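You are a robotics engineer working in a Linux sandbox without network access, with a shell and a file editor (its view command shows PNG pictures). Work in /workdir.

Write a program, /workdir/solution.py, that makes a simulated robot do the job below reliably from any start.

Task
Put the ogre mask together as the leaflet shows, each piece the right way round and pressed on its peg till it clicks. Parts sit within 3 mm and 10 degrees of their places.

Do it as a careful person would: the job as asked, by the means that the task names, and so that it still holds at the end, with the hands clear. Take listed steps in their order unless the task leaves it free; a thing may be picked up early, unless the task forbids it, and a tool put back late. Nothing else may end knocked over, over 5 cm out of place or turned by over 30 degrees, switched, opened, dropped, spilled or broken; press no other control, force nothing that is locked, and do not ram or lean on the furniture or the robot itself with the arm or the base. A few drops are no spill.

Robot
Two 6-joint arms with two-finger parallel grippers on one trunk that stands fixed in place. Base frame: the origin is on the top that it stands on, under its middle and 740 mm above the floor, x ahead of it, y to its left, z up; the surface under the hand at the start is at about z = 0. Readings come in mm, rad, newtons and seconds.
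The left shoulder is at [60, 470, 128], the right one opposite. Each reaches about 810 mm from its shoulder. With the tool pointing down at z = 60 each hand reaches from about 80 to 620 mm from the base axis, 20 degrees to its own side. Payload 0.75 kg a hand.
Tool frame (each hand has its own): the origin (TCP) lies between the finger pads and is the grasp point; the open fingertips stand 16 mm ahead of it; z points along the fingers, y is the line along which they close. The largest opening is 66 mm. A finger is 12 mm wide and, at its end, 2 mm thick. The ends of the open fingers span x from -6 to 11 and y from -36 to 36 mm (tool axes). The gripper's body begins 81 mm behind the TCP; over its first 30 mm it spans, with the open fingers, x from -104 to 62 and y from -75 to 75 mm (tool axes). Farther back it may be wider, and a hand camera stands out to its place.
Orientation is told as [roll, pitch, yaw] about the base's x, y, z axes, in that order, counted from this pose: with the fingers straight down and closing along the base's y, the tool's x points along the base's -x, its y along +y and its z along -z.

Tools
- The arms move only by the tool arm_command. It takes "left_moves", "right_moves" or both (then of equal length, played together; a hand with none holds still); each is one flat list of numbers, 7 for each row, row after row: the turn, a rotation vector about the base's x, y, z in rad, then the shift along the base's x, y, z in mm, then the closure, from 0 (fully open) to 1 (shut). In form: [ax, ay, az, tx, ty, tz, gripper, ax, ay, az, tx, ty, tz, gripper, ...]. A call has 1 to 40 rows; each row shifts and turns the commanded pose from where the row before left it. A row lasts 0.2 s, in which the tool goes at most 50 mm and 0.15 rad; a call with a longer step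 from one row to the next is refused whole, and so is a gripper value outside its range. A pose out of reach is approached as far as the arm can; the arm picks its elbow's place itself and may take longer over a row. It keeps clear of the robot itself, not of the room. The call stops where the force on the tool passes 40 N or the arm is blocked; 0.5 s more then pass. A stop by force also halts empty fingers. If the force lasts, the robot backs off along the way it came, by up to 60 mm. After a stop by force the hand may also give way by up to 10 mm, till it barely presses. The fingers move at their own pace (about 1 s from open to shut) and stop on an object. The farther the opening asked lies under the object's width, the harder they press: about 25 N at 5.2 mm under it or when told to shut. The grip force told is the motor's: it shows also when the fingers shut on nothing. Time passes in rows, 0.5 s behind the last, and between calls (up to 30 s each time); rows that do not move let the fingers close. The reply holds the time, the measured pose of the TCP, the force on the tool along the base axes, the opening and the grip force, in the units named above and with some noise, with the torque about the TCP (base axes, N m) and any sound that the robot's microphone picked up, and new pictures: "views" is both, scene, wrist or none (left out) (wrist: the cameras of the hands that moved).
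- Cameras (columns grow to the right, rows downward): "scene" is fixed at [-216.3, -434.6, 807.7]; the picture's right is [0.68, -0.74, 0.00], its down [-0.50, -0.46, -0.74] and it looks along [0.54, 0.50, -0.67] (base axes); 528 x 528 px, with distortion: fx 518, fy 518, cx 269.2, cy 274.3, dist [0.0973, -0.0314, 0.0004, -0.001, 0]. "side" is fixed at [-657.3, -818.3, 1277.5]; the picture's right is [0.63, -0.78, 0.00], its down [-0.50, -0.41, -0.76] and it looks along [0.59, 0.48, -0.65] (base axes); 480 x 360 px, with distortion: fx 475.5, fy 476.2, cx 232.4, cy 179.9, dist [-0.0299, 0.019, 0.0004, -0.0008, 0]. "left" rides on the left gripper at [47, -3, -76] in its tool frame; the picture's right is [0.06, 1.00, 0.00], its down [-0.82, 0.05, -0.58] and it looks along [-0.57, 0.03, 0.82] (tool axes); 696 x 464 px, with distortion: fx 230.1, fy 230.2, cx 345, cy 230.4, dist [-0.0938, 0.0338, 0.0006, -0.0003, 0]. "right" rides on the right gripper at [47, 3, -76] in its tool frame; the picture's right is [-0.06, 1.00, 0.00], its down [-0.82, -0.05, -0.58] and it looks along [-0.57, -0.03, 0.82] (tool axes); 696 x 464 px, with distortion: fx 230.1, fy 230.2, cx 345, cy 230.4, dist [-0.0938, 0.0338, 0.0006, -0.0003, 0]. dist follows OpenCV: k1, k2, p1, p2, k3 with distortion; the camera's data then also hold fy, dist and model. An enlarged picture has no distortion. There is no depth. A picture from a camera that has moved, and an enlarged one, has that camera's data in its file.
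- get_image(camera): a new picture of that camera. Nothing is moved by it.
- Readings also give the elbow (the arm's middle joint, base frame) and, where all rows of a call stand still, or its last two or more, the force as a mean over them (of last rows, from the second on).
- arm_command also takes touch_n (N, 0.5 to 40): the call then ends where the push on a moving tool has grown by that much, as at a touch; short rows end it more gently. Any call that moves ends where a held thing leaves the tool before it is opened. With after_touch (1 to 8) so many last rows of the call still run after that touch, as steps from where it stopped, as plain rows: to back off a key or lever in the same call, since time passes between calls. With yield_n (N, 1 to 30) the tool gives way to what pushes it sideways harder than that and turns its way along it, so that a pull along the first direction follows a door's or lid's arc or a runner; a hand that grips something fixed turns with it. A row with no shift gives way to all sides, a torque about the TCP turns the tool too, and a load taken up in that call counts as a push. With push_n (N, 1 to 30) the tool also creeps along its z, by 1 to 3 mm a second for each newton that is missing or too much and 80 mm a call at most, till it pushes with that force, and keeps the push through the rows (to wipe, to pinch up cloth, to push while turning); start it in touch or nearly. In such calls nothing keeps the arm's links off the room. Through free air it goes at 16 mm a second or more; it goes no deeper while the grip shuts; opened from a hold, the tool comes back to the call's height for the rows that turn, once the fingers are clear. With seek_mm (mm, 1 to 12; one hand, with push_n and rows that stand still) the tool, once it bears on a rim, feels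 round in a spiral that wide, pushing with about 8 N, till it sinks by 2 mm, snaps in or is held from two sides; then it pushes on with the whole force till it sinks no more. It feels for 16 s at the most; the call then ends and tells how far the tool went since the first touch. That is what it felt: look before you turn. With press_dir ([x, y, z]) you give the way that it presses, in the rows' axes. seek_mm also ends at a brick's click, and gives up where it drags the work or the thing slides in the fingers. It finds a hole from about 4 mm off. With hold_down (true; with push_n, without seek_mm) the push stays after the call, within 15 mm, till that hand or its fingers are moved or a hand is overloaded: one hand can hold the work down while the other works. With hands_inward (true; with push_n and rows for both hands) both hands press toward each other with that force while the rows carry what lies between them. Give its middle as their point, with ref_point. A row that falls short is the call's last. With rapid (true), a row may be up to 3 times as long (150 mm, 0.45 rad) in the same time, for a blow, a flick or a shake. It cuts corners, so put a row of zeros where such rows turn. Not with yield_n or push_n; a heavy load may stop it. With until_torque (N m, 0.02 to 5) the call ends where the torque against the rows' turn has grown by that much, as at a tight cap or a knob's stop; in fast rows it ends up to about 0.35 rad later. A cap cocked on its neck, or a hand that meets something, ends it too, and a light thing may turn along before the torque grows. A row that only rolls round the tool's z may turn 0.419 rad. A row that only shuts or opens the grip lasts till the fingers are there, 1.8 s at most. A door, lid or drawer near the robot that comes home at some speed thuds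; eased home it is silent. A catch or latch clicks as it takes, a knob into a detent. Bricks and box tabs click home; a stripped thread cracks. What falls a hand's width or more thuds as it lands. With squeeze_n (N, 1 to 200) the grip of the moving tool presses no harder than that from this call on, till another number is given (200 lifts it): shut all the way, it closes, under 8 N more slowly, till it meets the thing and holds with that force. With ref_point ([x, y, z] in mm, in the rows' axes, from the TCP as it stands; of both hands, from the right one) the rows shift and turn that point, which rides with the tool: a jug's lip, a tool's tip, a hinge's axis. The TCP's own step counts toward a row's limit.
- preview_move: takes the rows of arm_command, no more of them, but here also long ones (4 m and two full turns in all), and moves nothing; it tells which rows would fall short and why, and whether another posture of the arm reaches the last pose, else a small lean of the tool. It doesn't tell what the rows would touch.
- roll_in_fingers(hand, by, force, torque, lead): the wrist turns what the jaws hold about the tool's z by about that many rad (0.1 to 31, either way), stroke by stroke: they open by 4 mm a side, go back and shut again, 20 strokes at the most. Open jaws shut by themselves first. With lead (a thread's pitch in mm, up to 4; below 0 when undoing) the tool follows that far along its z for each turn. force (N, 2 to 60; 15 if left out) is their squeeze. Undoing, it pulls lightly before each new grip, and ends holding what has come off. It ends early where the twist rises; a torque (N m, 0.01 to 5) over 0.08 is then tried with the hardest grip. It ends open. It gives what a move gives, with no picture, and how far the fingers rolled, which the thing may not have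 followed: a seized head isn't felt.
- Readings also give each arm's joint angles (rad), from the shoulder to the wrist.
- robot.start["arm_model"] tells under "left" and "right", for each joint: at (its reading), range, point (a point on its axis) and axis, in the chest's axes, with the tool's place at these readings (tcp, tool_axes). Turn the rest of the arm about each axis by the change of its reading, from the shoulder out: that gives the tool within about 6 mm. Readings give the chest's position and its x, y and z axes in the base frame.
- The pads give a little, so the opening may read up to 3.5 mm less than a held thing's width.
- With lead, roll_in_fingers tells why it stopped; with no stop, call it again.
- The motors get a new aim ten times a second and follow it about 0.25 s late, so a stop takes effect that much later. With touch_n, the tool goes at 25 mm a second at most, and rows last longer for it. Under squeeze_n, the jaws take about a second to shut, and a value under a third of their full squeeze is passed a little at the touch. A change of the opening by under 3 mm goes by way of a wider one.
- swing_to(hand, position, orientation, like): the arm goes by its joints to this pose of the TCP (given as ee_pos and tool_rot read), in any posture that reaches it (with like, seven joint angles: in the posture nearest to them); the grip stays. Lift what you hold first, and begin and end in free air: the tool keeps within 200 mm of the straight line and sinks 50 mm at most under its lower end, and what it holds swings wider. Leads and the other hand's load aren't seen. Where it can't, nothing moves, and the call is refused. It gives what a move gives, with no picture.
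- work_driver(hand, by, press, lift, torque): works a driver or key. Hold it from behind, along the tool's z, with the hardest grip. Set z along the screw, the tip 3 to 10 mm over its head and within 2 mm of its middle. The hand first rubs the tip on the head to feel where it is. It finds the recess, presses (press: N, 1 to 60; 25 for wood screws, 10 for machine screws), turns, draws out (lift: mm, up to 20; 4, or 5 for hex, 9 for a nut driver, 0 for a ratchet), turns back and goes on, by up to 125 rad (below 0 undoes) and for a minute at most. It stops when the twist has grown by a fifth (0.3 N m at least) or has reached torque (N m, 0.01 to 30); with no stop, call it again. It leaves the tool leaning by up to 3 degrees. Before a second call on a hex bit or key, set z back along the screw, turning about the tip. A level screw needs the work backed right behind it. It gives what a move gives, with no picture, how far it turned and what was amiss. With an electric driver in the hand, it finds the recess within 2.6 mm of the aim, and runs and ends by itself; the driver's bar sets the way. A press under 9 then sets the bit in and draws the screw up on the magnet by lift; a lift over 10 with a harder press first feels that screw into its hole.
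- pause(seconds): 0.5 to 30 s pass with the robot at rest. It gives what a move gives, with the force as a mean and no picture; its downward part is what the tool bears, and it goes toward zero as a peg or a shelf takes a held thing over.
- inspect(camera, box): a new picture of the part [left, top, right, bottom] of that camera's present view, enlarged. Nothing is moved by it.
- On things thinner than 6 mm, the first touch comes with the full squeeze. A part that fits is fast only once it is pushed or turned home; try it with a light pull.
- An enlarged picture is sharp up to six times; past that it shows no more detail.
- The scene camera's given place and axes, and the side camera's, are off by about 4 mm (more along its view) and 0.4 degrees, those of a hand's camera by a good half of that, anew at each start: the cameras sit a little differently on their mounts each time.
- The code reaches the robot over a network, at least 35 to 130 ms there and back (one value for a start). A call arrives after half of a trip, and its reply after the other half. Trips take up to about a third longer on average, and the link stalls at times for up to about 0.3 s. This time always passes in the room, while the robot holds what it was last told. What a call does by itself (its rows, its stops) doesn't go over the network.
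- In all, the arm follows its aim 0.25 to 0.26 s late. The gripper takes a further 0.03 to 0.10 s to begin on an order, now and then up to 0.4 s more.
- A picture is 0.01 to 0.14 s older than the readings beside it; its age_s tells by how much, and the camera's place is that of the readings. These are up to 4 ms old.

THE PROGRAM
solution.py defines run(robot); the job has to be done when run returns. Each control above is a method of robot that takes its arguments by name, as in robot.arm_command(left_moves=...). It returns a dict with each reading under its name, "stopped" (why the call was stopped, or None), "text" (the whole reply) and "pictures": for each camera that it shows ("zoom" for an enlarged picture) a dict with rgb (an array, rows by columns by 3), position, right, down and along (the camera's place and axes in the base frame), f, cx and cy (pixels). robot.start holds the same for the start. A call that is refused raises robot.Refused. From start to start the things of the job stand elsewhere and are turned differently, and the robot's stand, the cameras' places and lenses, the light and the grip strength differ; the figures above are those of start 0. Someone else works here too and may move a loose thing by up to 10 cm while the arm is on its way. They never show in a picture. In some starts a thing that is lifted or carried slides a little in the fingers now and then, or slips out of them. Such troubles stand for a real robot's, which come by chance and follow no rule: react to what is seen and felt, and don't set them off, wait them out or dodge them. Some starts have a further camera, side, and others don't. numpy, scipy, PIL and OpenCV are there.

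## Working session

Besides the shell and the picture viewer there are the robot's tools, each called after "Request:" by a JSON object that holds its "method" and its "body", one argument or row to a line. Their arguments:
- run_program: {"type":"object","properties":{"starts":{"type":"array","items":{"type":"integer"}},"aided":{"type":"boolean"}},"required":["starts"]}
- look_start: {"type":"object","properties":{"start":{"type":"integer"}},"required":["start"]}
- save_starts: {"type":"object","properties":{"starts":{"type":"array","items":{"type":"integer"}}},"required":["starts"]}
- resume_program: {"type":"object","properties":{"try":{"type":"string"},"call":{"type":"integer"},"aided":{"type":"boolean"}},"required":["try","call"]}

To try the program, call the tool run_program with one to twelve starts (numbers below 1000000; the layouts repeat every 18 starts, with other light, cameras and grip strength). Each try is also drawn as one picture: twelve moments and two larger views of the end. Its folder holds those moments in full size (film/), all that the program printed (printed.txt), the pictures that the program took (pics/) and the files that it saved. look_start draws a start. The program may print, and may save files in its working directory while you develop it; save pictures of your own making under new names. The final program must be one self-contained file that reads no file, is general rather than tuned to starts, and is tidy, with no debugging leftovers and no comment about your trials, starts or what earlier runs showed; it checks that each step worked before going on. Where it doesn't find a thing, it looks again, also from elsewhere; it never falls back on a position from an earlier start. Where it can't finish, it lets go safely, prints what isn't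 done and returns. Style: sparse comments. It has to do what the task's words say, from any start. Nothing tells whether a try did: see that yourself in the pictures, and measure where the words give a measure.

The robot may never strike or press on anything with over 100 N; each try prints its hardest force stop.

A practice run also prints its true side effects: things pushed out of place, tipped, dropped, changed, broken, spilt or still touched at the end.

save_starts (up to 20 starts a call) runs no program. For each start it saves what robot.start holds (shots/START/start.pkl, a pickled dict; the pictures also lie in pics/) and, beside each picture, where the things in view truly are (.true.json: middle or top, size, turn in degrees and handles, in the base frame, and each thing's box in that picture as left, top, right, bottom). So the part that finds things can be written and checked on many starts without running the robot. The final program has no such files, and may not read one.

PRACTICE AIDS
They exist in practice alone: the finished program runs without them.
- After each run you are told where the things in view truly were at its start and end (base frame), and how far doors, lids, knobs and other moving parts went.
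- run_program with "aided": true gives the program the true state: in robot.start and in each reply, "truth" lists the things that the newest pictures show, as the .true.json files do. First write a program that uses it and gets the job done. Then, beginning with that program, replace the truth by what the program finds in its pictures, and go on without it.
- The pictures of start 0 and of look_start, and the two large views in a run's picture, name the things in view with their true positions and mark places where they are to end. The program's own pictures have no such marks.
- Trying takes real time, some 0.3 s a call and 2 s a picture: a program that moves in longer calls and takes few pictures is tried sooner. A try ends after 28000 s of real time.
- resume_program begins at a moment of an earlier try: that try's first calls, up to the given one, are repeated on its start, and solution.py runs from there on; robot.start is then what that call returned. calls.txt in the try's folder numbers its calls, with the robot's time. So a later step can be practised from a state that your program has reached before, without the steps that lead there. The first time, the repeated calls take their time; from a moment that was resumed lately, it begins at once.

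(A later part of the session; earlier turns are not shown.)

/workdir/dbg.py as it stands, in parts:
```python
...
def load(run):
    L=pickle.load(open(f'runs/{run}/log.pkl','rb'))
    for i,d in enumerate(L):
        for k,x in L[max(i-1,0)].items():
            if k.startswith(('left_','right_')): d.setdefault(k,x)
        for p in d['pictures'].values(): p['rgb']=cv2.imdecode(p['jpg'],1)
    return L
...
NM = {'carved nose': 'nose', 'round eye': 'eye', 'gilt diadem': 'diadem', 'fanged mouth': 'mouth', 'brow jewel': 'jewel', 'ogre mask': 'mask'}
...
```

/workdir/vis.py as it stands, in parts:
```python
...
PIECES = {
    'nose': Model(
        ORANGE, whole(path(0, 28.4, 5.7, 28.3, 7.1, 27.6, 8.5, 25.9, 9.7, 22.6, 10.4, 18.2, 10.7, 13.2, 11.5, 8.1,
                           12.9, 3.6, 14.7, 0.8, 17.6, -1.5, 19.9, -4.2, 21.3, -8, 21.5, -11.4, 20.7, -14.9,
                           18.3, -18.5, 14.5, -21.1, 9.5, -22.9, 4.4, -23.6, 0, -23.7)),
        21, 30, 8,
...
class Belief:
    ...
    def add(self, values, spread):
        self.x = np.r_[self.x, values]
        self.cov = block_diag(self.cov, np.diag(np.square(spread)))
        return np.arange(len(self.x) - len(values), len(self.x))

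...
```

```bash
cd /workdir && cat src/h_job.py
```

```text
# ---------------------------------------------------------------- the job

# The leaflet's order, with each socket's place on the mask.
STEPS = [('nose', (0, 0, 0)), ('eye', (34.1, 26, 0)), ('eye', (-34.1, 26, 0)), ('diadem', (0, 87.9, 0)),
         ('eyebrow', (36, 57, 0)), ('eyebrow', (-36, 57, 0)), ('mouth', (0, -72.1, 0)), ('moustache', (0, -38, 0)),
         ('ear ornament', (89.8, 8, EAR_LEVEL)), ('ear ornament', (-89.8, 8, EAR_LEVEL)), ('jewel', (0, 90.9, 15))]

# Each piece's width, and the (x, y, z, yaw) at which the fingertips hold it so that they
# clear the pieces that are on the mask by then.
GRASPS = {'nose': (52, [(0, 2.3, 6, 0)]), 'eye': (30, [(0, 0, 3.5, 0)]), 'diadem': (45, [(0, 9.4, 5.5, 0)]),
          'eyebrow': (15.6, [(0, 1.7, 6.5, 0)]), 'mouth': (26.5, [(0, -1.5, 6, 0)]),
          'moustache': (20.5, [(26, -2.1, 7, -0.05), (-26, -2.1, 7, 0.05)]),
          'ear ornament': (25.8, [(0, 0, 12, np.pi / 2)]), 'jewel': (20, [(0, 0, 3, 0)])}

PARKING = {'left': flat(270, 350, 230, -0.5), 'right': flat(300, -350, 200, 0.4)}
TABLE = (0, 760, -340, 480)

# Where the cameras look over the table: (arm, x, y, distance, yaw).
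STATIONS = [('left', 340, 170, 360, -1.57), ('left', 340, 20, 360, -1.57), ('left', 360, 320, 360, -1.57),
            ('left', 160, 190, 300, -0.3), ('left', 560, 240, 300, 0), ('right', 170, -70, 300, 0.3),
            ('right', 420, -60, 300, 0.3), ('left', 360, 230, 300, 0), ('right', 280, -250, 300, 1.57),
            ('right', 250, 60, 300, 1.57), ('left', 200, 330, 280, -2.2), ('left', 560, 380, 280, -0.8)]

FINE = [(1.1, 5), (0.7, 4), (0.45, 3)]


class Scene:
    """What is known of the mask and the pieces, and the ways of looking at them."""

    def __init__(self, robot):
        self.belief = Belief()
        self.arms = {side: Arm(robot, side, self.belief) for side in PARKING}
        self.mask, self.loose, self.mounted = None, [], []

    def travel(self, arm, target):
        """Moves a hand over everything on the table, once the other one is out of the way."""
        for other in self.arms.values():
            if other is not arm:
                self.park(other)
        way = np.linspace(arm.grip()[:2, 3], target[:2, 3], 20)
        over_mask = self.mask is None or norm(way - self.mask.place()[:2, 3]).min() < 150
        arm.travel(target, (75 if over_mask else 45) - arm.hold[2, 3])

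    def park(self, arm):
        if not arm.parked:
            arm.travel(PARKING[arm.side], 110)
            arm.parked = True

    def look_at(self, arm, point, distance, yaw):
        """Brings a point into the part of the camera's view that the fingers leave free."""
        def aimed(turn, pitch):
            m = flat(*point, yaw + turn) @ pose(turn=(0, pitch, 0)) @ pose((44.6 - 0.2 * distance, 0, distance - 92))
            return arm.effort(m, 0) + 3 * abs(turn), m

        effort, target = min((aimed(turn, pitch) for turn in (0, -0.4, 0.4, -0.9, 0.9)
                              for pitch in (0, -0.25, -0.5, -0.7)), key=lambda option: option[0])
        if effort < np.inf:
            self.travel(arm, target)
        return effort < np.inf

    def cover_mounted(self, view, mask, but=None):
        hidden = view.blank()
        for entry in self.mounted:
            if entry is not but:
                view.cover_piece(hidden, PIECES[entry[0]], mask @ entry[1])
        return widen(hidden, 2)

    def fit_mask(self, view, guess, hidden, slack, steps):
        """Fits the mask together with the pieces that are on it."""
        bodies = [(MASK, np.eye(4), hidden | peg_cover(view, guess) | self.cover_mounted(view, guess))]
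        bodies += [(PIECES[entry[0]], entry[1], hidden | self.cover_mounted(view, guess, entry))
                   for entry in self.mounted]
        return fit_bodies(bodies, view, guess, slack, steps)

    def search_mask(self, arm, view):
        """Finds the mask anywhere in a picture."""
        hidden = arm.cover(view)
        plan = Plan(view, arm.eye(), hidden, (-50, 620, -420, 280), FACE_Z, 4.0)
        best = Fit(None)
        for half in (0, np.pi):
            _, x, y, yaw = plan.match(MASK, np.array([285, -70]), 230, half + np.arange(15) * np.pi / 15)
            fit = Fit(inv(arm.eye()) @ flat(x, y, FACE_Z, yaw))
            for steps in ([(3, 6), (2, 5), (1.3, 5)], [(1.3, 5), (0.9, 4), (0.7, 3)]):
                fit = self.fit_mask(view, fit.place, hidden, [20, 20, 20, 0.1, 0.1, 0.1], steps)
            best = max(best, fit, key=lambda f: f.share)
        if best.share < 0.55 or best.count < 80:
            return False
        if self.mask is None or norm(twist(inv(arm.eye() @ best.place) @ self.mask.place())[5:]) > 0.3:
            seen = arm.eye() @ best.place
            self.mask = Thing(self.belief, 'mask', flat(*seen[:2, 3], FACE_Z, yaw_of(seen)), 60)
        return self.mask.learn(arm, best)

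    def see_mask(self, arm, view):
        """Finds the mask in a picture, near where it is believed to be."""
        fit = self.fit_mask(view, inv(arm.eye()) @ self.mask.place(), arm.cover(view),
                            [5, 5, 4, 0.02, 0.02, 0.04], FINE + [(0.4, 3)])
        return fit.share > 0.6 and fit.count > 60 and self.mask.learn(arm, fit)

    def find_mask(self):
        arm = self.arms['right']
        for x, y, yaw in ((280, -100, 1.0), (280, -100, 0), (300, 30, 1.5), (280, -230, 1.5), (180, -100, 2.2)):
            if self.look_at(arm, (x, y, FACE_Z), 330, yaw) and self.search_mask(arm, arm.picture()):
                return
        raise Setback('the mask is not to be seen')

    def calibrate(self):
        """Learns each arm's errors by looking at the mask from several sides."""
        for arm in self.arms.values():
            self.park(arm)
            arm.find_fingers()
        self.find_mask()
        for side, yaws in (('right', (2.2, 0, 1.2)), ('left', (-1.2, -2, -0.4))):
            arm, seen = self.arms[side], 0
            for yaw in yaws:
                if self.look_at(arm, self.mask.place()[:3, 3], 230, yaw):
                    if seen or self.search_mask(arm, arm.picture()):
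                        view = arm.picture(carry(self.mask.place(), MASK.corners()), 10)
                        seen += self.see_mask(arm, view) or self.search_mask(arm, view)
                    if not arm.knows_fingers:
                        arm.find_fingers()
            check(seen, 'the %s camera cannot make out the mask' % side)

    def fit_piece(self, arm, view, name, place):
        return fit_model(PIECES[name], view, inv(arm.eye()) @ place, arm.cover(view), [6, 6, 3, 0.02, 0.02, 0.15], FINE)

    def spot_pieces(self, arm, view):
        """Adds the pieces on the table that a picture shows and that aren't known yet."""
        known, camera = view.blank(), inv(arm.eye())
        for thing in self.loose:
            view.cover_piece(known, thing.model, camera @ thing.place())
        for outline, top in ((MASK.outline, 0), (oblong(0, 10, 109, 40), EAR_LEVEL)):
            solid = np.vstack([np.c_[outline, np.full(len(outline), z)] for z in (top, -FACE_Z)])
            view.cover(known, carry(camera @ self.mask.place(), solid))
        known |= self.cover_mounted(view, camera @ self.mask.place())
        plan = Plan(view, arm.eye(), arm.cover(view) | widen(known, 3), TABLE, 10, 2.0)
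        for middle, reach, colours in plan.blobs():
            if middle[0] < 25 or clearance(np.r_[middle, 0]) < 0:
                continue
            guesses = [(name, flat(x, y, 0, yaw)) for score, x, y, yaw, name
                       in plan.identify(middle, reach, colours)[:3] if score > 0.15]
            if guesses:
                close = arm.picture(np.vstack([carry(place, PIECES[name].corners()) for name, place in guesses]), 8)
                fit, name, place = max(((self.fit_piece(arm, close, *guess), *guess) for guess in guesses),
                                       key=lambda result: result[0].share)
                piece = Thing(self.belief, name, place, 20)
                if fit.share > 0.6 and fit.count > 25 and piece.learn(arm, fit):
                    self.loose = [other for other in self.loose
                                  if norm(other.place()[:2, 3] - piece.place()[:2, 3]) > 16] + [piece]

    def survey(self, enough):
        """Looks over the table from one place after another, till enough is found."""
        for side, x, y, distance, yaw in STATIONS:
            if enough():
                break
            arm = self.arms[side]
            if self.look_at(arm, (x, y, 0), distance, yaw):
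                self.spot_pieces(arm, arm.picture())

    def count(self, name):
        return sum(piece.name == name for piece in self.loose)

    def see_piece(self, arm, piece, roughly):
        """Makes sure of a piece's place. If it has gone, looks round for it."""
        place, model = piece.place(), piece.model
        view = arm.picture() if roughly else arm.picture(carry(place, model.corners()), 12)
        if roughly:
            x, y = place[:2, 3]
            plan = Plan(view, arm.eye(), arm.cover(view), (x - 120, x + 120, y - 120, y + 120), 10, 1.5)
            turns = np.linspace(-0.24, 0.24, 5) if model.period else np.zeros(1)
            _, x, y, yaw = plan.match(model, place[:2, 3], 25, yaw_of(place) + turns)
            place = flat(x, y, 0, yaw)
        fit = self.fit_piece(arm, view, piece.name, place)
        if not (fit.share > 0.55 and fit.count > 20 and piece.learn(arm, fit)):
            self.loose.remove(piece)
            self.look_round(arm, piece.place()[:2, 3])
            raise Setback('the %s is not where it was' % piece.name)

    def look_round(self, arm, point):
        if self.look_at(arm, (*point, 0), 300, yaw_of(arm.grip())):
            self.spot_pieces(arm, arm.picture())

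    def obstacles(self, but=None):
        """A tree of points of all that lies on the table."""
        face = np.vstack([size * np.vstack([MASK.rim[::4], oval(0, 10, 109, 50, 60)]) for size in (0.3, 0.55, 0.8, 1)])
        points = [carry(self.mask.place(), np.c_[face, 0 * face[:, 0]])]
        points += [carry(piece.place(), piece.model.rings()[0, ::4]) for piece in self.loose if piece is not but]
        return cKDTree(np.vstack(points)[:, :2])


def opening(name):
    return min(GRASPS[name][0] + 17, 66)


def footprint(name, grasp):
    """Points of a piece's frame that the open fingers take up, up to the height of a piece."""
    reach = opening(name) / 2
    return carry(grasp, [(x, side * (reach + y), z) for side in (1, -1) for x in (-7, 7) for y, z in ((0, 0), (10, 15))])


def crowding(room):
    return (np.maximum(0, 14 - room) / 5) ** 2


def symmetries(model):
    return np.arange(0, 6.2, model.period or np.pi / 6)


class Job(Scene):
    """The left hand brings far pieces within the right hand's reach; that one mounts them."""

    def __init__(self, robot):
        super().__init__(robot)
        self.misses = []

    def pick_effort(self, arm, name, place, grasp, obstacles):
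        target = place @ grasp
        room = obstacles.query(carry(place, footprint(name, grasp))[:, :2])[0].min()
        missed = sum(side == arm.side and norm(gap(m, target) * (1, 1, 1, 60, 60, 60)) < 12 for side, m in self.misses)
        return arm.effort(target) + crowding(room) + 2 * missed

    def mounting_grasps(self, name, seat):
        """The (effort, grasp) with which the right hand could bring a piece to its seat."""
        turns = (0, np.pi) if PIECES[name].period else (0, np.pi, 0.45, np.pi - 0.45, -0.45, np.pi + 0.45)
        grasps = [flat(x, y, z, yaw + turn) for x, y, z, yaw in GRASPS[name][1] for turn in turns]
        options = [(self.arms['right'].effort(self.mask.place() @ seat @ grasp), grasp) for grasp in grasps]
        return [option for option in options if option[0] < np.inf]

    def plan_mounting(self, name, place, grasps, obstacles):
        """The least effort with which the right hand picks a piece up for mounting, the turn
        by which the piece's frame is to be taken, and the grasp."""
        options = [(effort + self.pick_effort(self.arms['right'], name, place @ flat(0, 0, 0, turn), grasp, obstacles),
                    turn, grasp) for effort, grasp in sorted(grasps, key=lambda option: option[0])[:4 if PIECES[name].period else 1]
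                   for turn in symmetries(PIECES[name])]
        return min(options, key=lambda option: option[0], default=(np.inf, 0, None))

    def carrying_grasps(self, arm, piece, obstacles):
        """The (effort, grasp) with which a hand could move a piece, leaning if it has to."""
        width, [(_, y, z, yaw), *_] = GRASPS[piece.name]
        round_one, options = not piece.model.period, []
        for turn in np.arange(0, 6.2, np.pi / 6 if round_one else np.pi):
            for pitch in (0, 0.2, -0.2, 0.4, -0.4, 0.55, -0.55):
                for roll in (0,) if round_one else (0, 0.17, -0.17, 0.33, -0.33):
                    height = max(min(z, 5), 2 + abs(np.sin(roll)) * (width / 2 + 4))
                    grasp = flat(0, y, height, yaw + turn) @ pose(turn=(roll, pitch, 0))
                    effort = self.pick_effort(arm, piece.name, piece.place(), grasp, obstacles)
                    options.append((effort + abs(roll) * width / 3, grasp))
        return sorted([option for option in options if option[0] < np.inf], key=lambda option: option[0])

    def free_place(self, arm, name, start, grasp, grasps, obstacles):
        """The (effort, place) at which a hand can best leave a piece for the right one."""
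        model, right = PIECES[name], self.arms['right']
        xy = np.dstack(np.meshgrid(np.arange(90, 460, 12), np.arange(-330, 130, 12))).reshape(-1, 2)
        xy = xy[norm(xy - right.points[0, :2]) < 565]
        outline = np.vstack([model.rings()[0, ::6], footprint(name, grasp), footprint(name, grasps[0][1])])
        options = []
        for turn in (0, -0.5, 0.5, -1.1, 1.1):
            turned = flat(0, 0, 0, yaw_of(start) + turn)
            points = carry(turned, outline) * (1, 1, 0) + np.c_[xy, 0 * xy[:, 0]][:, None]
            room = np.minimum(obstacles.query(points[..., :2])[0], clearance(points) - 25).min(1)
            wrist = np.c_[xy, np.full(len(xy), HOVER + 12)] + carry(turned @ grasp, (0, 0, 216))
            stretch = norm(wrist - arm.points[1])
            cost = (crowding(room - 12) + 0.5 * abs(turn) + norm(xy - start[:2, 3]) / 400
                    + np.maximum(0, np.maximum(stretch - 20, norm(xy - right.points[0, :2])) - 540) / 25
                    + np.maximum(0, 150 - norm(xy)) / 40 + 100 * (stretch > 592) + 100 * (room < 4))
            for i in np.argsort(cost)[:8:4]:
                place = flat(*xy[i], 0) @ turned
                if cost[i] < 100:
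                    effort = arm.effort(place @ grasp) + self.plan_mounting(name, place, grasps, obstacles)[0]
                    options.append((cost[i] + effort, place))
        return min(options, key=lambda option: option[0], default=(np.inf, None))

    def pick(self, arm, piece, grasp):
        width = GRASPS[piece.name][0]
        self.misses.append((arm.side, piece.place() @ grasp))
        self.travel(arm, lifted(piece.place() @ grasp, HOVER))
        arm.set_width(opening(piece.name))
        self.see_piece(arm, piece, True)
        arm.go(lifted(piece.place() @ grasp, 27), 15)
        self.see_piece(arm, piece, False)
        check(arm.descend(piece.place() @ grasp, 1.2) < 3, 'the fingers came down on something')
        hold = inv(arm.grip()) @ piece.place()
        arm.set_width(0)
        piece.unsettle(5)
        check(abs(arm.width - width) < 2 + 0.15 * width, 'the fingers missed the %s' % piece.name)
        self.loose.remove(piece)
        self.misses.pop()
        arm.held, arm.hold = piece.name, pose((0, -(hold @ grasp)[1, 3], 0)) @ hold
        arm.go(lifted(arm.grip(), 25), 15)
        arm.see_held()

    def put_down(self, arm, place):
        name = arm.held
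        self.travel(arm, lifted(place, 25) @ inv(arm.hold))
        arm.see_held()
        check(arm.descend(lifted(place, -1), 3, 1.5) < 7, 'the %s came down on something' % name)
        place = arm.grip() @ arm.hold
        self.loose.append(Thing(self.belief, name, flat(*place[:2, 3], 0, yaw_of(place)), 5))
        arm.let_go(opening(name) - 5)
        arm.go(lifted(arm.grip(), 45), 15)

    def bring_near(self, piece, grasps):
        """Moves a piece to where the right hand can take it well; False if there is no such way."""
        obstacles = self.obstacles(piece)
        for arm in self.arms.values():
            best = np.inf, None, None
            for effort, grasp in self.carrying_grasps(arm, piece, obstacles)[:8]:
                if effort + 2.5 < best[0]:
                    further, place = self.free_place(arm, piece.name, piece.place(), grasp, grasps, obstacles)
                    best = min(best, (effort + further, grasp, place), key=lambda option: option[0])
            if best[0] < np.inf:
                self.pick(arm, piece, best[1])
                self.put_down(arm, best[2])
                return True
        return False

    def fetch(self, name, seat):
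        """Ends with a piece of this kind in the right hand."""
        self.survey(lambda: self.count(name))
        check(self.count(name), 'no %s is to be seen' % name)
        grasps = self.mounting_grasps(name, seat)
        check(grasps, 'the peg for the %s is out of reach' % name)
        plan = lambda piece: self.plan_mounting(name, piece.place(), grasps, self.obstacles(piece))
        pieces = sorted([piece for piece in self.loose if piece.name == name], key=lambda piece: piece.place()[1, 3])
        piece, (effort, turn, grasp) = min(zip(pieces, map(plan, pieces)), key=lambda option: option[1][0])
        if effort > 5 and self.bring_near(piece, grasps):
            piece = self.loose[-1]
            effort, turn, grasp = plan(piece)
        check(effort < np.inf, 'the %s is out of reach' % name)
        self.belief.x[piece.slots[2]] += turn
        self.pick(self.arms['right'], piece, grasp)

    def see_both(self, arm):
        """Measures the held piece and the mask in one picture; False if the mask has gone."""
        view = arm.picture(carry(arm.grip(), [(-75, -60, -20), (75, 60, -20), (-75, 60, -20)]))
        arm.see_held(view)
        return self.see_mask(arm, view)

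    def line_up(self, arm, seat):
        """Brings the held piece just above its peg."""
        goal = lambda height: lifted(self.mask.place() @ seat, height)
        for _ in range(4):
            if abs(gap(arm.grip() @ arm.hold, goal(25))[:3] / (6, 6, 18)).max() > 1:
                self.travel(arm, goal(45) @ inv(arm.hold))
                if not self.see_both(arm):
                    self.find_mask()
                    continue
                arm.go(goal(24) @ inv(arm.hold), 15)
            arm.descend(goal(PEG_HEIGHT + 5), 1.2, 1.5)
            if not self.see_both(arm):
                self.find_mask()
            elif norm(gap(arm.grip() @ arm.hold, goal(PEG_HEIGHT + 5))[:3]) < 5:
                return
        raise Setback('the piece cannot be brought over its peg')

    def push_home(self, arm, target):
        """Lowers the held piece on its peg and presses till it clicks. Gives the height left."""
        arm.descend(lifted(target, PEG_HEIGHT + 2.5), 0.55)
        clicks, free = arm.clicks, arm.load
        for _ in range(20):
            now = arm.grip() @ arm.hold
            error = gap(now, target)
            height = -error[2]
            if arm.clicks > clicks or height < -3 or arm.load - free > (8 if height > 5.5 else 20):
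                break
            if height < 3.5:
                arm.bear_down(3)
            else:
                arm.correct(error * (1, 1, 0, 1, 1, 1) * (height > 6) - (0, 0, 1.8, 0, 0, 0), now[:3, 3], True)
        arm.relax()
        self.mask.unsettle(2)
        return height

    def press(self, arm, name, seat):
        """Presses a piece that sits on its peg with the shut fingertips."""
        top = PIECES[name].height(np.zeros((1, 1, 2)))[0, 0] + PEG_HEIGHT * (name == 'diadem')
        spot = lambda: self.mask.place() @ seat @ flat(0, -2 * (name == 'moustache'), top, turn)
        turn = yaw_of(inv(self.mask.place() @ seat) @ arm.grip())
        arm.set_width(0)
        arm.go(lifted(spot(), 28), 15)
        check(self.see_mask(arm, arm.picture()), 'the mask is not where it was')
        clicks = arm.clicks
        arm.descend(lifted(spot(), 1), 1.0)
        free = arm.load
        for _ in range(12):
            if arm.clicks > clicks or arm.load - free > 20:
                break
            arm.bear_down(3)
        arm.relax()
        self.mask.unsettle(2)
        arm.go(lifted(arm.grip(), 45), 15)

    def offset(self, arm, view, name, seat):
        """How far a piece in a picture is from its seat: (mm, rad); None if it isn't there."""
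        mask = inv(arm.eye()) @ self.mask.place()
        others = [entry for entry in self.mounted if entry[1] is seat]
        hidden = arm.cover(view) | self.cover_mounted(view, mask, *others)
        fit = fit_model(PIECES[name], view, mask @ seat, hidden, [3, 3, 2, 0.05, 0.05, 0.15], FINE)
        error = twist(inv(mask @ seat) @ fit.place)
        return (norm(error[:3]), norm(error[3:])) if fit.share > 0.5 and fit.count > 15 else None

    def mount(self, name, seat):
        arm = self.arms['right']
        clicks = arm.clicks
        for shift in [(0, 0), (0, 0), (1.2, 0), (-1.2, 0), (0, 1.2), (0, -1.2)]:
            self.line_up(arm, seat)
            height = self.push_home(arm, self.mask.place() @ seat @ pose((*shift, 0)))
            if arm.clicks > clicks or -2 < height < 5:
                break
            arm.go(lifted(arm.grip(), 14), 10)
        else:
            raise Setback('the %s does not go on its peg' % name)
        arm.let_go(GRASPS[name][0] + 3.5)
        arm.go(lifted(arm.grip(), 50), 12)
        for _ in range(3):
            view = arm.picture(carry(self.mask.place() @ seat, oval(0, 0, 70, n=8) @ np.eye(2, 3)))
            if not self.see_mask(arm, view):
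                self.find_mask()
                view = arm.picture(carry(self.mask.place(), MASK.corners()))
            check(self.offset(arm, view, name, seat) or arm.clicks > clicks, 'the %s has come off' % name)
            if arm.clicks > clicks:
                self.mounted.append((name, seat))
                return
            self.press(arm, name, seat)
        raise Setback('the %s does not click' % name)

    def recover(self):
        """Ends with both hands empty and raised."""
        for arm in self.arms.values():
            if arm.held and arm.width > 6:
                grasp = inv(arm.hold)
                grasps = [(0, grasp)]
                _, place = self.free_place(arm, arm.held, arm.grip() @ arm.hold, grasp, grasps, self.obstacles())
                check(place is not None, 'there is no room to put the %s down' % arm.held)
                self.put_down(arm, place)
            elif arm.held:
                point = arm.grip()[:2, 3]
                arm.let_go(66)
                self.look_round(arm, point)
            elif arm.grip()[2, 3] < 70:
                arm.set_width(max(arm.width + 6, 66 * (1 - arm.closure)))
                arm.drive(arm.rise(arm.grip(), 80), 15)

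    def persist(self, work, tries):
        """Does a piece of work, beginning again after a setback. Gives the last trouble, if any."""
        trouble = None
        for _ in range(tries):
            try:
                if trouble:
                    self.recover()
                return work()
            except Setback as setback:
                trouble = setback
        return trouble

    def prepare(self):
        self.calibrate()
        names = [name for name, _ in STEPS]
        self.survey(lambda: all(self.count(name) >= names.count(name) for name in PIECES))

    def do_step(self, name, seat):
        self.fetch(name, seat)
        self.mount(name, seat)

    def finish(self):
        for arm in self.arms.values():
            self.park(arm)


def run(robot):
    job = Job(robot)
    trouble = job.persist(job.prepare, 3)
    for name, socket in STEPS:
        trouble = trouble or job.persist(lambda: job.do_step(name, pose(socket)), 8)
    job.persist(job.recover, 2)
    job.persist(job.finish, 3)
    if trouble:
        print('Not done: %s (%s).' % (', '.join(name for name, _ in STEPS[len(job.mounted):]), trouble))
    else:
        print('The mask is put together.')
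```

```bash
cd /workdir && cat dev.py trace.py mk.sh build.sh calls.py show.py dbg.py; ls runs
```

```text
import pickle, time
class Logged:
    def __init__(s, robot):
        s.r = robot; s.start = robot.start; s.Refused = robot.Refused; s.log = []; s.tag = ''; s.keep('start', {}, robot.start)
    def keep(s, name, kw, r):
        d = {k: v for k, v in r.items() if k != 'pictures'}
        d['pictures'] = {c: {**{a: b for a, b in p.items() if a != 'rgb'}, 'jpg': cv2.imencode('.jpg', p['rgb'], [1, 95, cv2.IMWRITE_JPEG_SAMPLING_FACTOR, cv2.IMWRITE_JPEG_SAMPLING_FACTOR_444])[1]} for c, p in r.get('pictures', {}).items()}
        d['tag'] = s.tag; d['call'] = name; d['kw'] = kw; s.log.append(d); return r
    def __getattr__(s, name):
        return lambda **kw: s.keep(name, kw, getattr(s.r, name)(**kw))
    def save(s): pickle.dump(s.log, open('log.pkl', 'wb'))
np.set_printoptions(precision=2, suppress=True, linewidth=200)
NM = {'carved nose': 'nose', 'round eye': 'eye', 'gilt diadem': 'diadem', 'fanged mouth': 'mouth', 'brow jewel': 'jewel', 'ogre mask': 'mask'}
import traceback
OUT=[]; DEPTH=[0]; ROB=[None]; N=[0]; LASTFIT=[None]
def fmt(x):
    if isinstance(x,np.ndarray) and x.shape==(4,4): return f'<{x[0,3]:.1f} {x[1,3]:.1f} {x[2,3]:.1f} | '+' '.join(f'{v:.1f}' for v in np.degrees(np.r_[lean_of(x)[:2],yaw_of(x)]))+'>'
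    if isinstance(x,Arm): return x.side[0].upper()
    if isinstance(x,Thing): return x.name+fmt(x.place())
    if isinstance(x,Fit): return f'fit({x.share:.2f},{x.count:.0f})'
    if isinstance(x,(View,Job,cKDTree)) or callable(x): return ''
    if isinstance(x,(float,np.floating)): return f'{x:.2f}'
    if isinstance(x,(tuple,list)): return '('+' '.join(fmt(v) for v in x[:4])+')'
    return str(x)
def note(s): OUT.append(f'{len(ROB[0].log):4d} '+' '*DEPTH[0]+s)
def traced(cls,name,after=None,enter=False):
    f=getattr(cls,name)
    def g(*a,**k):
        head=name+' '+' '.join(s for s in map(fmt,a) if s); n=len(ROB[0].log)
        if enter: note('> '+head); DEPTH[0]+=1
        try: r=f(*a,**k)
        except Setback as e:
            if enter: DEPTH[0]-=1
            note(f'!! {name}: {e}'); raise
        if enter: DEPTH[0]-=1
        if not enter or after: note(('< '+name if enter else head)+f' -> {fmt(r)} [{len(ROB[0].log)-n}] '+(after(*a) if after else ''))
        return r
    setattr(cls,name,g)
def overlay(view,model,place,im,col):
    if not isinstance(model,Model): return
    P=[model.surface(model.edges[None,:,:2])[0]] if len(model.edges) else []
    if model is not MASK: P.append(silhouette(model,view,place)[0])
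    for u in view.pixel(carry(place,np.vstack(P))):
        if view.shows(u): cv2.circle(im,tuple(np.round(u*16).astype(int)),12,col,-1,cv2.LINE_AA,4)
_fit=fit_bodies
def fit_bodies(bodies,view,guess,slack,steps):
    f=_fit(bodies,view,guess,slack,steps); LASTFIT[0]=f
    ROB[0].log[view.index].setdefault('fits',[]).append(([(next((n for n,m in PIECES.items() if m is b[0]),'mask' if b[0] is MASK else None),b[1]) for b in bodies],guess,f.place,f.share,f.count))
    return f
_init=View.__init__
def init(s,p): _init(s,p); s.index=len(ROB[0].log)-1
View.__init__=init
lf=lambda *a: fmt(LASTFIT[0])
for n in ('fetch','mount','bring_near','pick','put_down','recover','press','calibrate','find_mask','look_round'): traced(Job,n,enter=True)
traced(Job,'search_mask',lambda s,*a: lf()+fmt(s.mask)); traced(Job,'see_mask',lambda s,*a: lf()+fmt(s.mask))
traced(Job,'see_piece',lambda s,a,p,r: lf()+fmt(p)); traced(Job,'spot_pieces',lambda s,*a:' '.join(f'{p.name[:4]}({p.place()[0,3]:.0f},{p.place()[1,3]:.0f})' for p in s.loose))
traced(Job,'offset',lambda s,a,v,n,seat: lf()+fmt(inv(s.mask.place()@seat)@a.eye()@LASTFIT[0].place))
traced(Job,'push_home',lambda s,a,t: f'clicks {a.clicks} '+fmt(inv(t)@a.grip()@a.hold))
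traced(Arm,'see_held',lambda a,*v: lf()+f' w {a.width} grasp '+fmt(inv(a.hold))); traced(Arm,'find_fingers',lambda a: lf()+str(a.knows_fingers))
traced(Arm,'descend',lambda a,t,*r: fmt(inv(t)@a.grip()@a.hold))
_note=Drive.note
def dn(s,r):
    _note(s,r)
    if r.get('stopped') or r.get('heard') or 'out of reach' in r.get('text',''): note(f'** {s.side} {r.get("stopped")} heard={r.get("heard")} '+' '.join(l for l in r['text'].split('\n') if 'out of reach' in l)[:200])
Drive.note=dn
_persist=Job.persist
def persist(s,*a): JOB[0]=s; return _persist(s,*a)
Job.persist=persist; JOB=[None]
_run=run
def run(robot):
    ROB[0]=robot=Logged(robot); t0=time.process_time()
    try: _run(robot)
    except Exception: note(traceback.format_exc()); print(traceback.format_exc()[-600:])
    finally:
        robot.save(); open('trace.txt','w').write('\n'.join(OUT)+'\n')
        bad=[l.split('!!')[1].strip() for i,l in enumerate(OUT) if '!!' in l and '!!' not in OUT[i-1]]
        print(f'cpu {time.process_time()-t0:.0f}', 'mounted', len(JOB[0].mounted), 'setbacks', len(bad), [b[:70] for b in bad[:4]])
cd /workdir; cat src/[a-y]_*.py > vis.py; cat src/[a-y]_*.py dev.py ${1:-trace.py} > solution.py; python3 -c "import solution"
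cd /workdir; cat src/[a-y]_*.py > vis.py
import sys,pickle,numpy as np
run,a,b=sys.argv[1],int(sys.argv[2]),int(sys.argv[3])
L=pickle.load(open(f'runs/{run}/log.pkl','rb'))
for i in range(a,min(b,len(L))):
    d=L[i]; kw=d['kw']
    if d['call']=='arm_command':
        s='left' if 'left_moves' in kw else 'right'; m=np.array(kw[s+'_moves']).reshape(-1,7)
        print(i,f"t{d['clock']:.0f}",s[0],len(m),'cmd',np.round(m[:,3:6].sum(0),1),np.round(np.degrees(m[:,:3].sum(0)),1),'g%.2f'%m[-1,6],'pos',d[s+'_ee_pos'],'F',d[s+'_ft_force'],'w',d[s+'_grip_width'],d[s+'_gripper_force'],d.get('heard') or '',d['stopped'] or '')
    else: print(i,d['call'],d.get('heard') or '')
from dbg import *
import sys
run=sys.argv[1]; L=load(run); I=[]
for a in sys.argv[3:]:
    i=int(a)
    while not L[i]['pictures']: i-=1
    d=L[i]; v=View(list(d['pictures'].values())[0]); im=np.clip(v.rgb,0,255).astype(np.uint8).copy()
    last={}
    for f in d.get('fits',[]):
        k=f[0][0][0]
        if k not in last or f[3]>last[k][3] or k=='mask': last[k]=f
    for k,(bodies,guess,place,share,count) in last.items():
        for n,seat in bodies:
            if n: overlay(v,PIECES.get(n,MASK),place@seat,im,(0,255,255) if k=='mask' else (255,255,0))
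    cv2.putText(im,f'{i} '+' '.join(f'{k}:{f[3]:.2f}' for k,f in last.items()),(5,20),0,.6,(255,255,255),2)
    I.append(im)
sheet(I,int(sys.argv[2]))
from vis import *
import pickle
def load(run):
    L=pickle.load(open(f'runs/{run}/log.pkl','rb'))
    for i,d in enumerate(L):
        for k,x in L[max(i-1,0)].items():
            if k.startswith(('left_','right_')): d.setdefault(k,x)
        for p in d['pictures'].values(): p['rgb']=cv2.imdecode(p['jpg'],1)
    return L
def overlay(view,model,place,im=None,col=(0,255,255)):
    im=np.clip(view.rgb,0,255).astype(np.uint8).copy() if im is None else im
    P=[model.surface(model.edges[None,:,:2])[0]] if len(model.edges) else []
    if model is not MASK: P.append(silhouette(model,view,place)[0])
    for u in view.pixel(carry(place,np.vstack(P))):
        if view.shows(u): cv2.circle(im,tuple(np.round(u*16).astype(int)),18,col,-1,cv2.LINE_AA,4)
    return im
def sheet(I,n,name='a',w=None):
    if w: I=[cv2.resize(i,(w,w*460//696),interpolation=cv2.INTER_AREA) for i in I]
    else: I=[i[:460] for i in I]
    I=I+[I[0]*0]*(-len(I)%n)
    cv2.imwrite(f'/workdir/v/{name}.png',np.vstack([np.hstack(I[r:r+n]) for r in range(0,len(I),n)])[...,::-1])
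np.set_printoptions(precision=2,suppress=True,linewidth=170)
import json,glob
NM = {'carved nose': 'nose', 'round eye': 'eye', 'gilt diadem': 'diadem', 'fanged mouth': 'mouth', 'brow jewel': 'jewel', 'ogre mask': 'mask'}
def truth(i):
    tr={(NM.get(t['name'],t['name']),*t['centre'][:2],t.get('yaw')) for f in glob.glob(f'/workdir/shots/{i%18}/pics/*.true.json') for t in json.load(open(f))['things'] if 'centre' in t}
    out=[]
    for n,x,y,a in sorted(tr,key=lambda t:t[:3]):
        if n=='mask': out.append((n,flat(x,y,30,np.radians(a))))
        elif n in PIECES:
            m=PIECES[n]; c=(m.outline.max(0)+m.outline.min(0))/2; out.append((n,flat(x,y,0,np.radians(a))@flat(-c[0],-c[1],0)))
    return out
PEGS=[np.array(p)*(s,1,1) for p in FLAT_PEGS+[EYE_PEG] for s in (1,-1)]
def hid(v,place,h=None):
    h=v.blank() if h is None else h.copy()
    for p in PEGS:
        o=oval(0,0,5.2,n=12) if abs(p[0])==EYE_PEG[0] else oblong(0,0,7.1,3.5)
        v.cover(h,carry(place,np.vstack([np.c_[o,0*o[:,0]],np.c_[o*.8,0*o[:,0]+8]])+p))
    return h
002_start10
003_start10
004_start10
005_start10
006_start10
007_start10
007_start3
008_start0
008_start13
008_start2
008_start7
009_start0
010_start0
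011_start10
012_start10
013_start10
014_start1
015_start1
015_start4
016_start1
016_start4
017_start1
018_start1
019_start0
019_start2
019_start3
019_start4
020_start0
```

```bash
cd /workdir && bash mk.sh; ls runs/019_start2 runs/019_start2/film | head -40; cat t9.py; cat rep2.py; head -c 1500 shots/0/pics/000_scene.true.json
```

```text
runs/019_start2:
calls.txt
film
film.png
log.pkl
pics
printed.txt
solution.py
trace.txt

runs/019_start2/film:
00_0s.png
01_58s.png
02_98s.png
03_155s.png
04_239s.png
05_328s.png
06_503s.png
07_651s.png
08_802s.png
09_987s.png
10_1153s.png
11_1373s.png
from rep2 import *
O=[o for f in sorted(glob.glob('v/obs_*.pkl')) for o in pickle.load(open(f,'rb'))]
for name in PIECES:
    R=[]
    for o in O:
        if o['kind']=='table' and o['name']==name:
            v=view_of(o); fit=fit_model(PIECES[name],v,o['place'],widen(finger_cover(v,inv(o['camera']),o['width']),2),[10,10,20,.01,.01,.1],[(.7,4),(.45,3),(.3,3)])
            w=o['eye']@fit.place; R.append((norm(fit.place[:3,3]),w[2,3],fit.share,o['side']=='left'))
    R=np.array(R)
    near=R[:,0]<170
    print(name,len(R),'near d%.0f z %.2f +-%.2f'%(R[near,0].mean(),np.median(R[near,1]),R[near,1].std()),'R %.2f L %.2f'%(np.median(R[near&(R[:,3]==0),1]),np.median(R[near&(R[:,3]==1),1])),'far d%.0f z %.2f +-%.2f'%(R[~near,0].mean(),np.median(R[~near,1]),R[~near,1].std()),'share',R[near,2].mean().round(2))
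# collects on-table piece observations with the replayed camera pose
from rep import *
def collect(run):
    L=load(run); job=Job(Fake(L)); obs=[]
    for i,d in enumerate(L[1:],1):
        if d['call']=='arm_command':
            side='left' if 'left_moves' in d['kw'] else 'right'; arm=job.arms[side]; arm.note(d)
            if d['kw'][side+'_moves'][-1]<.99 and arm.held: arm.held=None; arm.hold=np.eye(4); job.mask.unsettle(2 if side=='right' else 0)
            continue
        side=d['kw']['camera']; arm=job.arms[side]; fits=d.get('fits',[])
        if not fits: continue
        pic=list(d['pictures'].values())[0]; view=View(pic); arm.q=arm.refine(arm.q,view.read@inv(arm.mount),3)[0]
        if fits[0][0][0][0] is None:
            fit=fit_model(arm.width,view,inv(arm.camera()),view.blank(),[4,4,4,1e-3,1e-3,1e-3],[(1.2,5),(.6,4),(.3,3)])
            if fit.share>.7: job.belief.update(lambda x:(arm.camera(x)@fit.place)[:3,3],arm.slots,fit.firmness[:3,:3],.04*np.eye(3))
            continue
        held=[f for f in fits if f[0][0][0]!='mask' and abs(f[0][0][1]-np.eye(4)).max()>1e-6]
        masks=[f for f in fits if f[0][0][0]=='mask']
        rec=dict(run=run,i=i,side=side,pic={k:v for k,v in pic.items() if k!='rgb'},width=arm.width,camera=arm.camera())
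        if held:
            f=max(held,key=lambda f:f[3]); arm.held=f[0][0][0]; arm.hold=arm.camera()@f[2]@f[0][0][1]
            obs.append(dict(rec,kind='held',name=arm.held,place=f[2]@f[0][0][1],share=f[3],eye=arm.eye()))
        if masks:
            f=max(masks,key=lambda f:f[3]); job.mounted=[tuple(b) for b in f[0][1:]]
            if f[3]<.55: continue
            if job.mask is None:
                seen=arm.eye()@f[2]; job.mask=Thing(job.belief,'mask',flat(*seen[:2,3],FACE_Z,yaw_of(seen)),60)
            fit=job.fit_mask(view,f[2],arm.cover(view),[5,5,4,.02,.02,.04],[(.7,4),(.45,3),(.4,3)] if d['call']=='inspect' else [(1.1,4),(.7,3)])
            job.mask.learn(arm,fit)
            obs.append(dict(rec,kind='mask',name='mask',place=fit.place,share=fit.share,eye=arm.eye(),mounted=list(job.mounted),held=arm.held,hold=arm.hold,mask=job.mask.place(),zoom=d['call']=='inspect',offset=[g[0][0][0] for g in fits if g[0][0][0]!='mask' and not held]))
        elif not held:
            f=max(fits,key=lambda f:f[3])
            if f[3]>.6 and d['call']=='inspect' and (arm.eye()@f[2])[2,3]<8: obs.append(dict(rec,kind='table',name=f[0][0][0],place=f[2],share=f[3],eye=arm.eye()))
    return obs
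def view_of(o): return View(dict(o['pic'],rgb=cv2.imdecode(o['pic']['jpg'],1)))
if __name__=='__main__':
    for r in sys.argv[1:]: pickle.dump(collect(r),open(f'v/obs_{r}.pkl','wb'))
{"time_s": 0.0, "things": [{"name": "ogre mask", "centre": [309.0, -107.0, 19.0], "size": [222.0, 222.0, 38.0], "yaw": -99.0, "tilt": 0, "foot_top_z": [0.0, 38.0], "box": [274, 322, 390, 420]}, {"name": "carved nose", "centre": [151.0, 45.0, 15.0], "size": [43.0, 52.0, 30.0], "yaw": -160.0, "tilt": 0, "foot_top_z": [0.0, 30.0], "box": [196, 361, 226, 388]}, {"name": "round eye", "centre": [370.0, 213.0, 10.0], "size": [30.0, 30.0, 19.0], "yaw": 22.0, "tilt": 0, "foot_top_z": [0.0, 19.0], "box": [226, 273, 239, 285]}, {"name": "round eye", "centre": [517.0, 334.0, 10.0], "size": [30.0, 30.0, 19.0], "yaw": -64.0, "tilt": 0, "foot_top_z": [0.0, 19.0], "box": [235, 222, 246, 233]}, {"name": "gilt diadem", "centre": [451.0, 108.0, 12.0], "size": [114.0, 45.0, 23.0], "yaw": -90.0, "tilt": 0, "foot_top_z": [0.0, 23.0], "box": [267, 270, 308, 301]}, {"name": "eyebrow", "centre": [102.0, 284.0, 8.0], "size": [51.0, 19.0, 15.0], "yaw": -143.0, "tilt": 0, "foot_top_z": [0.0, 15.0], "box": [106, 317, 121, 340]}, {"name": "eyebrow", "centre": [317.0, 281.0, 8.0], "size": [51.0, 19.0, 15.0], "yaw": 120.0, "tilt": 0, "foot_top_z": [0.0, 15.0], "box": [185, 270, 207, 282]}, {"name": "fanged mouth", "centre": [280.0, 241.0, 8.0], "size": [74.0, 29.0, 15.0], "yaw": 141.0, "tilt": 0, "foot_top_z": [0.0, 15.0], "box": [178, 286, 212, 302]}, {"name": "moustache", "centre": [665.0, 238.0, 8.0], "size": [108.0, 25.0, 15.0], "yaw": -15.0, "tilt": 0, "foot_top_z": [0.0, 15.0], "box": [287, 207, 323, 
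```

View /workdir/start0/pics/000_scene.png

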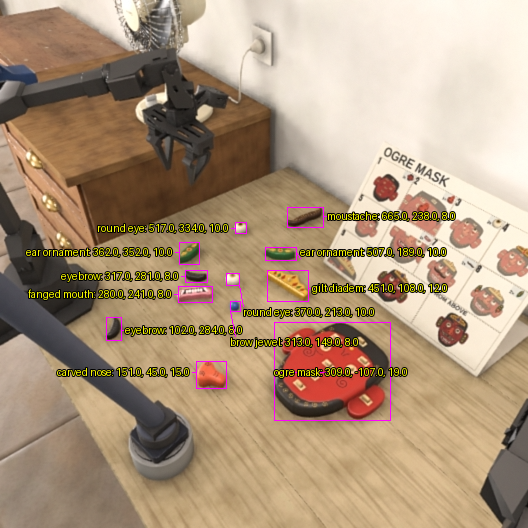

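```bash
cd /workdir && python3 - <<'E'
import json,glob
from dbg import *
for s in (0,5,11):
  seen=set()
  for f in glob.glob(f'shots/{s}/pics/*.true.json'):
    for t in json.load(open(f))['things']:
        if t['name'] not in seen and 'size' in t:
            seen.add(t['name']); n=NM.get(t['name'],t['name'])
            if n in PIECES: m=PIECES[n]; print(s,n,t['size'],np.ptp(m.outline,axis=0),m.top)
E
ls -la v/obs_*; cat rep.py | head -40; cat runs/019_start2/printed.txt | head -50
```

```text
0 nose [43.0, 52.0, 30.0] [43.  52.1] 30
0 eye [30.0, 30.0, 19.0] [29.94 29.94] 19
0 diadem [114.0, 45.0, 23.0] [114.   44.9] 15
0 eyebrow [51.0, 19.0, 15.0] [51. 19.] 15
0 mouth [74.0, 29.0, 15.0] [73.8 29.4] 15
0 moustache [108.0, 25.0, 15.0] [107.6  24.7] 15
0 ear ornament [26.0, 72.0, 20.0] [25.8 72. ] 20
0 jewel [20.0, 20.0, 16.0] [19.96 19.96] 16
5 nose [43.0, 52.0, 30.0] [43.  52.1] 30
5 eye [30.0, 30.0, 19.0] [29.94 29.94] 19
5 diadem [114.0, 45.0, 23.0] [114.   44.9] 15
5 eyebrow [51.0, 19.0, 15.0] [51. 19.] 15
5 mouth [74.0, 29.0, 15.0] [73.8 29.4] 15
5 moustache [108.0, 25.0, 15.0] [107.6  24.7] 15
5 ear ornament [26.0, 72.0, 20.0] [25.8 72. ] 20
5 jewel [20.0, 20.0, 16.0] [19.96 19.96] 16
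11 nose [43.0, 52.0, 30.0] [43.  52.1] 30
11 eye [30.0, 30.0, 19.0] [29.94 29.94] 19
11 diadem [114.0, 45.0, 23.0] [114.   44.9] 15
11 eyebrow [51.0, 19.0, 15.0] [51. 19.] 15
11 mouth [74.0, 29.0, 15.0] [73.8 29.4] 15
11 moustache [108.0, 25.0, 15.0] [107.6  24.7] 15
11 ear ornament [26.0, 72.0, 20.0] [25.8 72. ] 20
11 jewel [20.0, 20.0, 16.0] [19.96 19.96] 16
-rw-r--r-- 1 agent agent  8245259 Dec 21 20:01 v/obs_018_start1.pkl
-rw-r--r-- 1 agent agent  7935348 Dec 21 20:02 v/obs_019_start0.pkl
-rw-r--r-- 1 agent agent 11132738 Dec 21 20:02 v/obs_019_start2.pkl
-rw-r--r-- 1 agent agent  8497861 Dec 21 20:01 v/obs_019_start3.pkl
-rw-r--r-- 1 agent agent  9143859 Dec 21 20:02 v/obs_019_start4.pkl
# offline replay of the estimator over a logged run
from dbg import *
import vis, sys
class Fake:
    def __init__(s,L): s.start=L[0]
def events(run):
    L=load(run); return L
def replay(L,tweak=None,cache=None,verbose=False):
    job=Job(Fake(L)); out=[]; low=False; seatz=None
    for i,d in enumerate(L[1:],1):
        if d['call']=='arm_command':
            side='left' if 'left_moves' in d['kw'] else 'right'; arm=job.arms[side]; arm.note(d)
            if d['kw'][side+'_moves'][-1]<.99 and arm.held: arm.held=None; arm.hold=np.eye(4); job.mask.unsettle(2 if side=='right' else 0)
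            if 'snap' in str(d.get('heard')) and arm.held and len(job.mounted)<11:
                name,s=STEPS[len(job.mounted)]; e=twist(inv(job.mask.place()@pose(s))@arm.grip()@arm.hold); out.append((i,name,e))
            continue
        side=d['kw']['camera']; arm=job.arms[side]; fits=d.get('fits',[])
        if not fits: continue
        view=View(list(d['pictures'].values())[0]); arm.q=arm.refine(arm.q,view.read@inv(arm.mount),3)[0]
        if fits[0][0][0][0] is None:
            fit=fit_model(arm.width,view,inv(arm.camera()),view.blank(),[4,4,4,1e-3,1e-3,1e-3],[(1.2,5),(.6,4),(.3,3)])
            if fit.share>.7: job.belief.update(lambda x:(arm.camera(x)@fit.place)[:3,3],arm.slots,fit.firmness[:3,:3],.04*np.eye(3))
            continue
        held=[f for f in fits if f[0][0][0]!='mask' and abs(f[0][0][1]-np.eye(4)).max()>1e-6]
        if held:
            f=max(held,key=lambda f:f[3]); arm.held=f[0][0][0]; arm.hold=arm.camera()@f[2]@f[0][0][1]
        masks=[f for f in fits if f[0][0][0]=='mask']
        if masks:
            f=max(masks,key=lambda f:f[3]); job.mounted=[tuple(b) for b in f[0][1:]]
            if f[3]<.55: continue
            if job.mask is None:
                seen=arm.eye()@f[2]; job.mask=Thing(job.belief,'mask',flat(*seen[:2,3],FACE_Z,yaw_of(seen)),60)
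            key=i
            if cache is None or key not in cache:
                fit=job.fit_mask(view,f[2],arm.cover(view),[5,5,4,.02,.02,.04],[(.7,4),(.45,3),(.4,3)] if d['call']=='inspect' else [(1.1,4),(.7,3)])
                if cache is not None: cache[key]=fit
            else: fit=cache[key]
            if tweak: fit=tweak(fit)
            before=arm.eye()[2,3]; job.mask.learn(arm,fit)
            if verbose: print(i,side[0],len(job.mounted),arm.held,'%.2f %d'%(fit.share,fit.count),'dz prior %.1f'%(arm.eye()[2,3]-before),'misfit',np.round(twist(inv(job.mask.place())@arm.eye()@fit.place)*[1,1,1,57,57,57],1),'zerr %.1f'%(arm.grip()[2,3]-arm.place(arm.q)[2,3]))
The mask is put together.
cpu 105 mounted 11 setbacks 3 ['see_piece: the mouth is not where it was', 'mount: the moustache does not go on its peg', 'mount: the moustache does not go on its peg']
```

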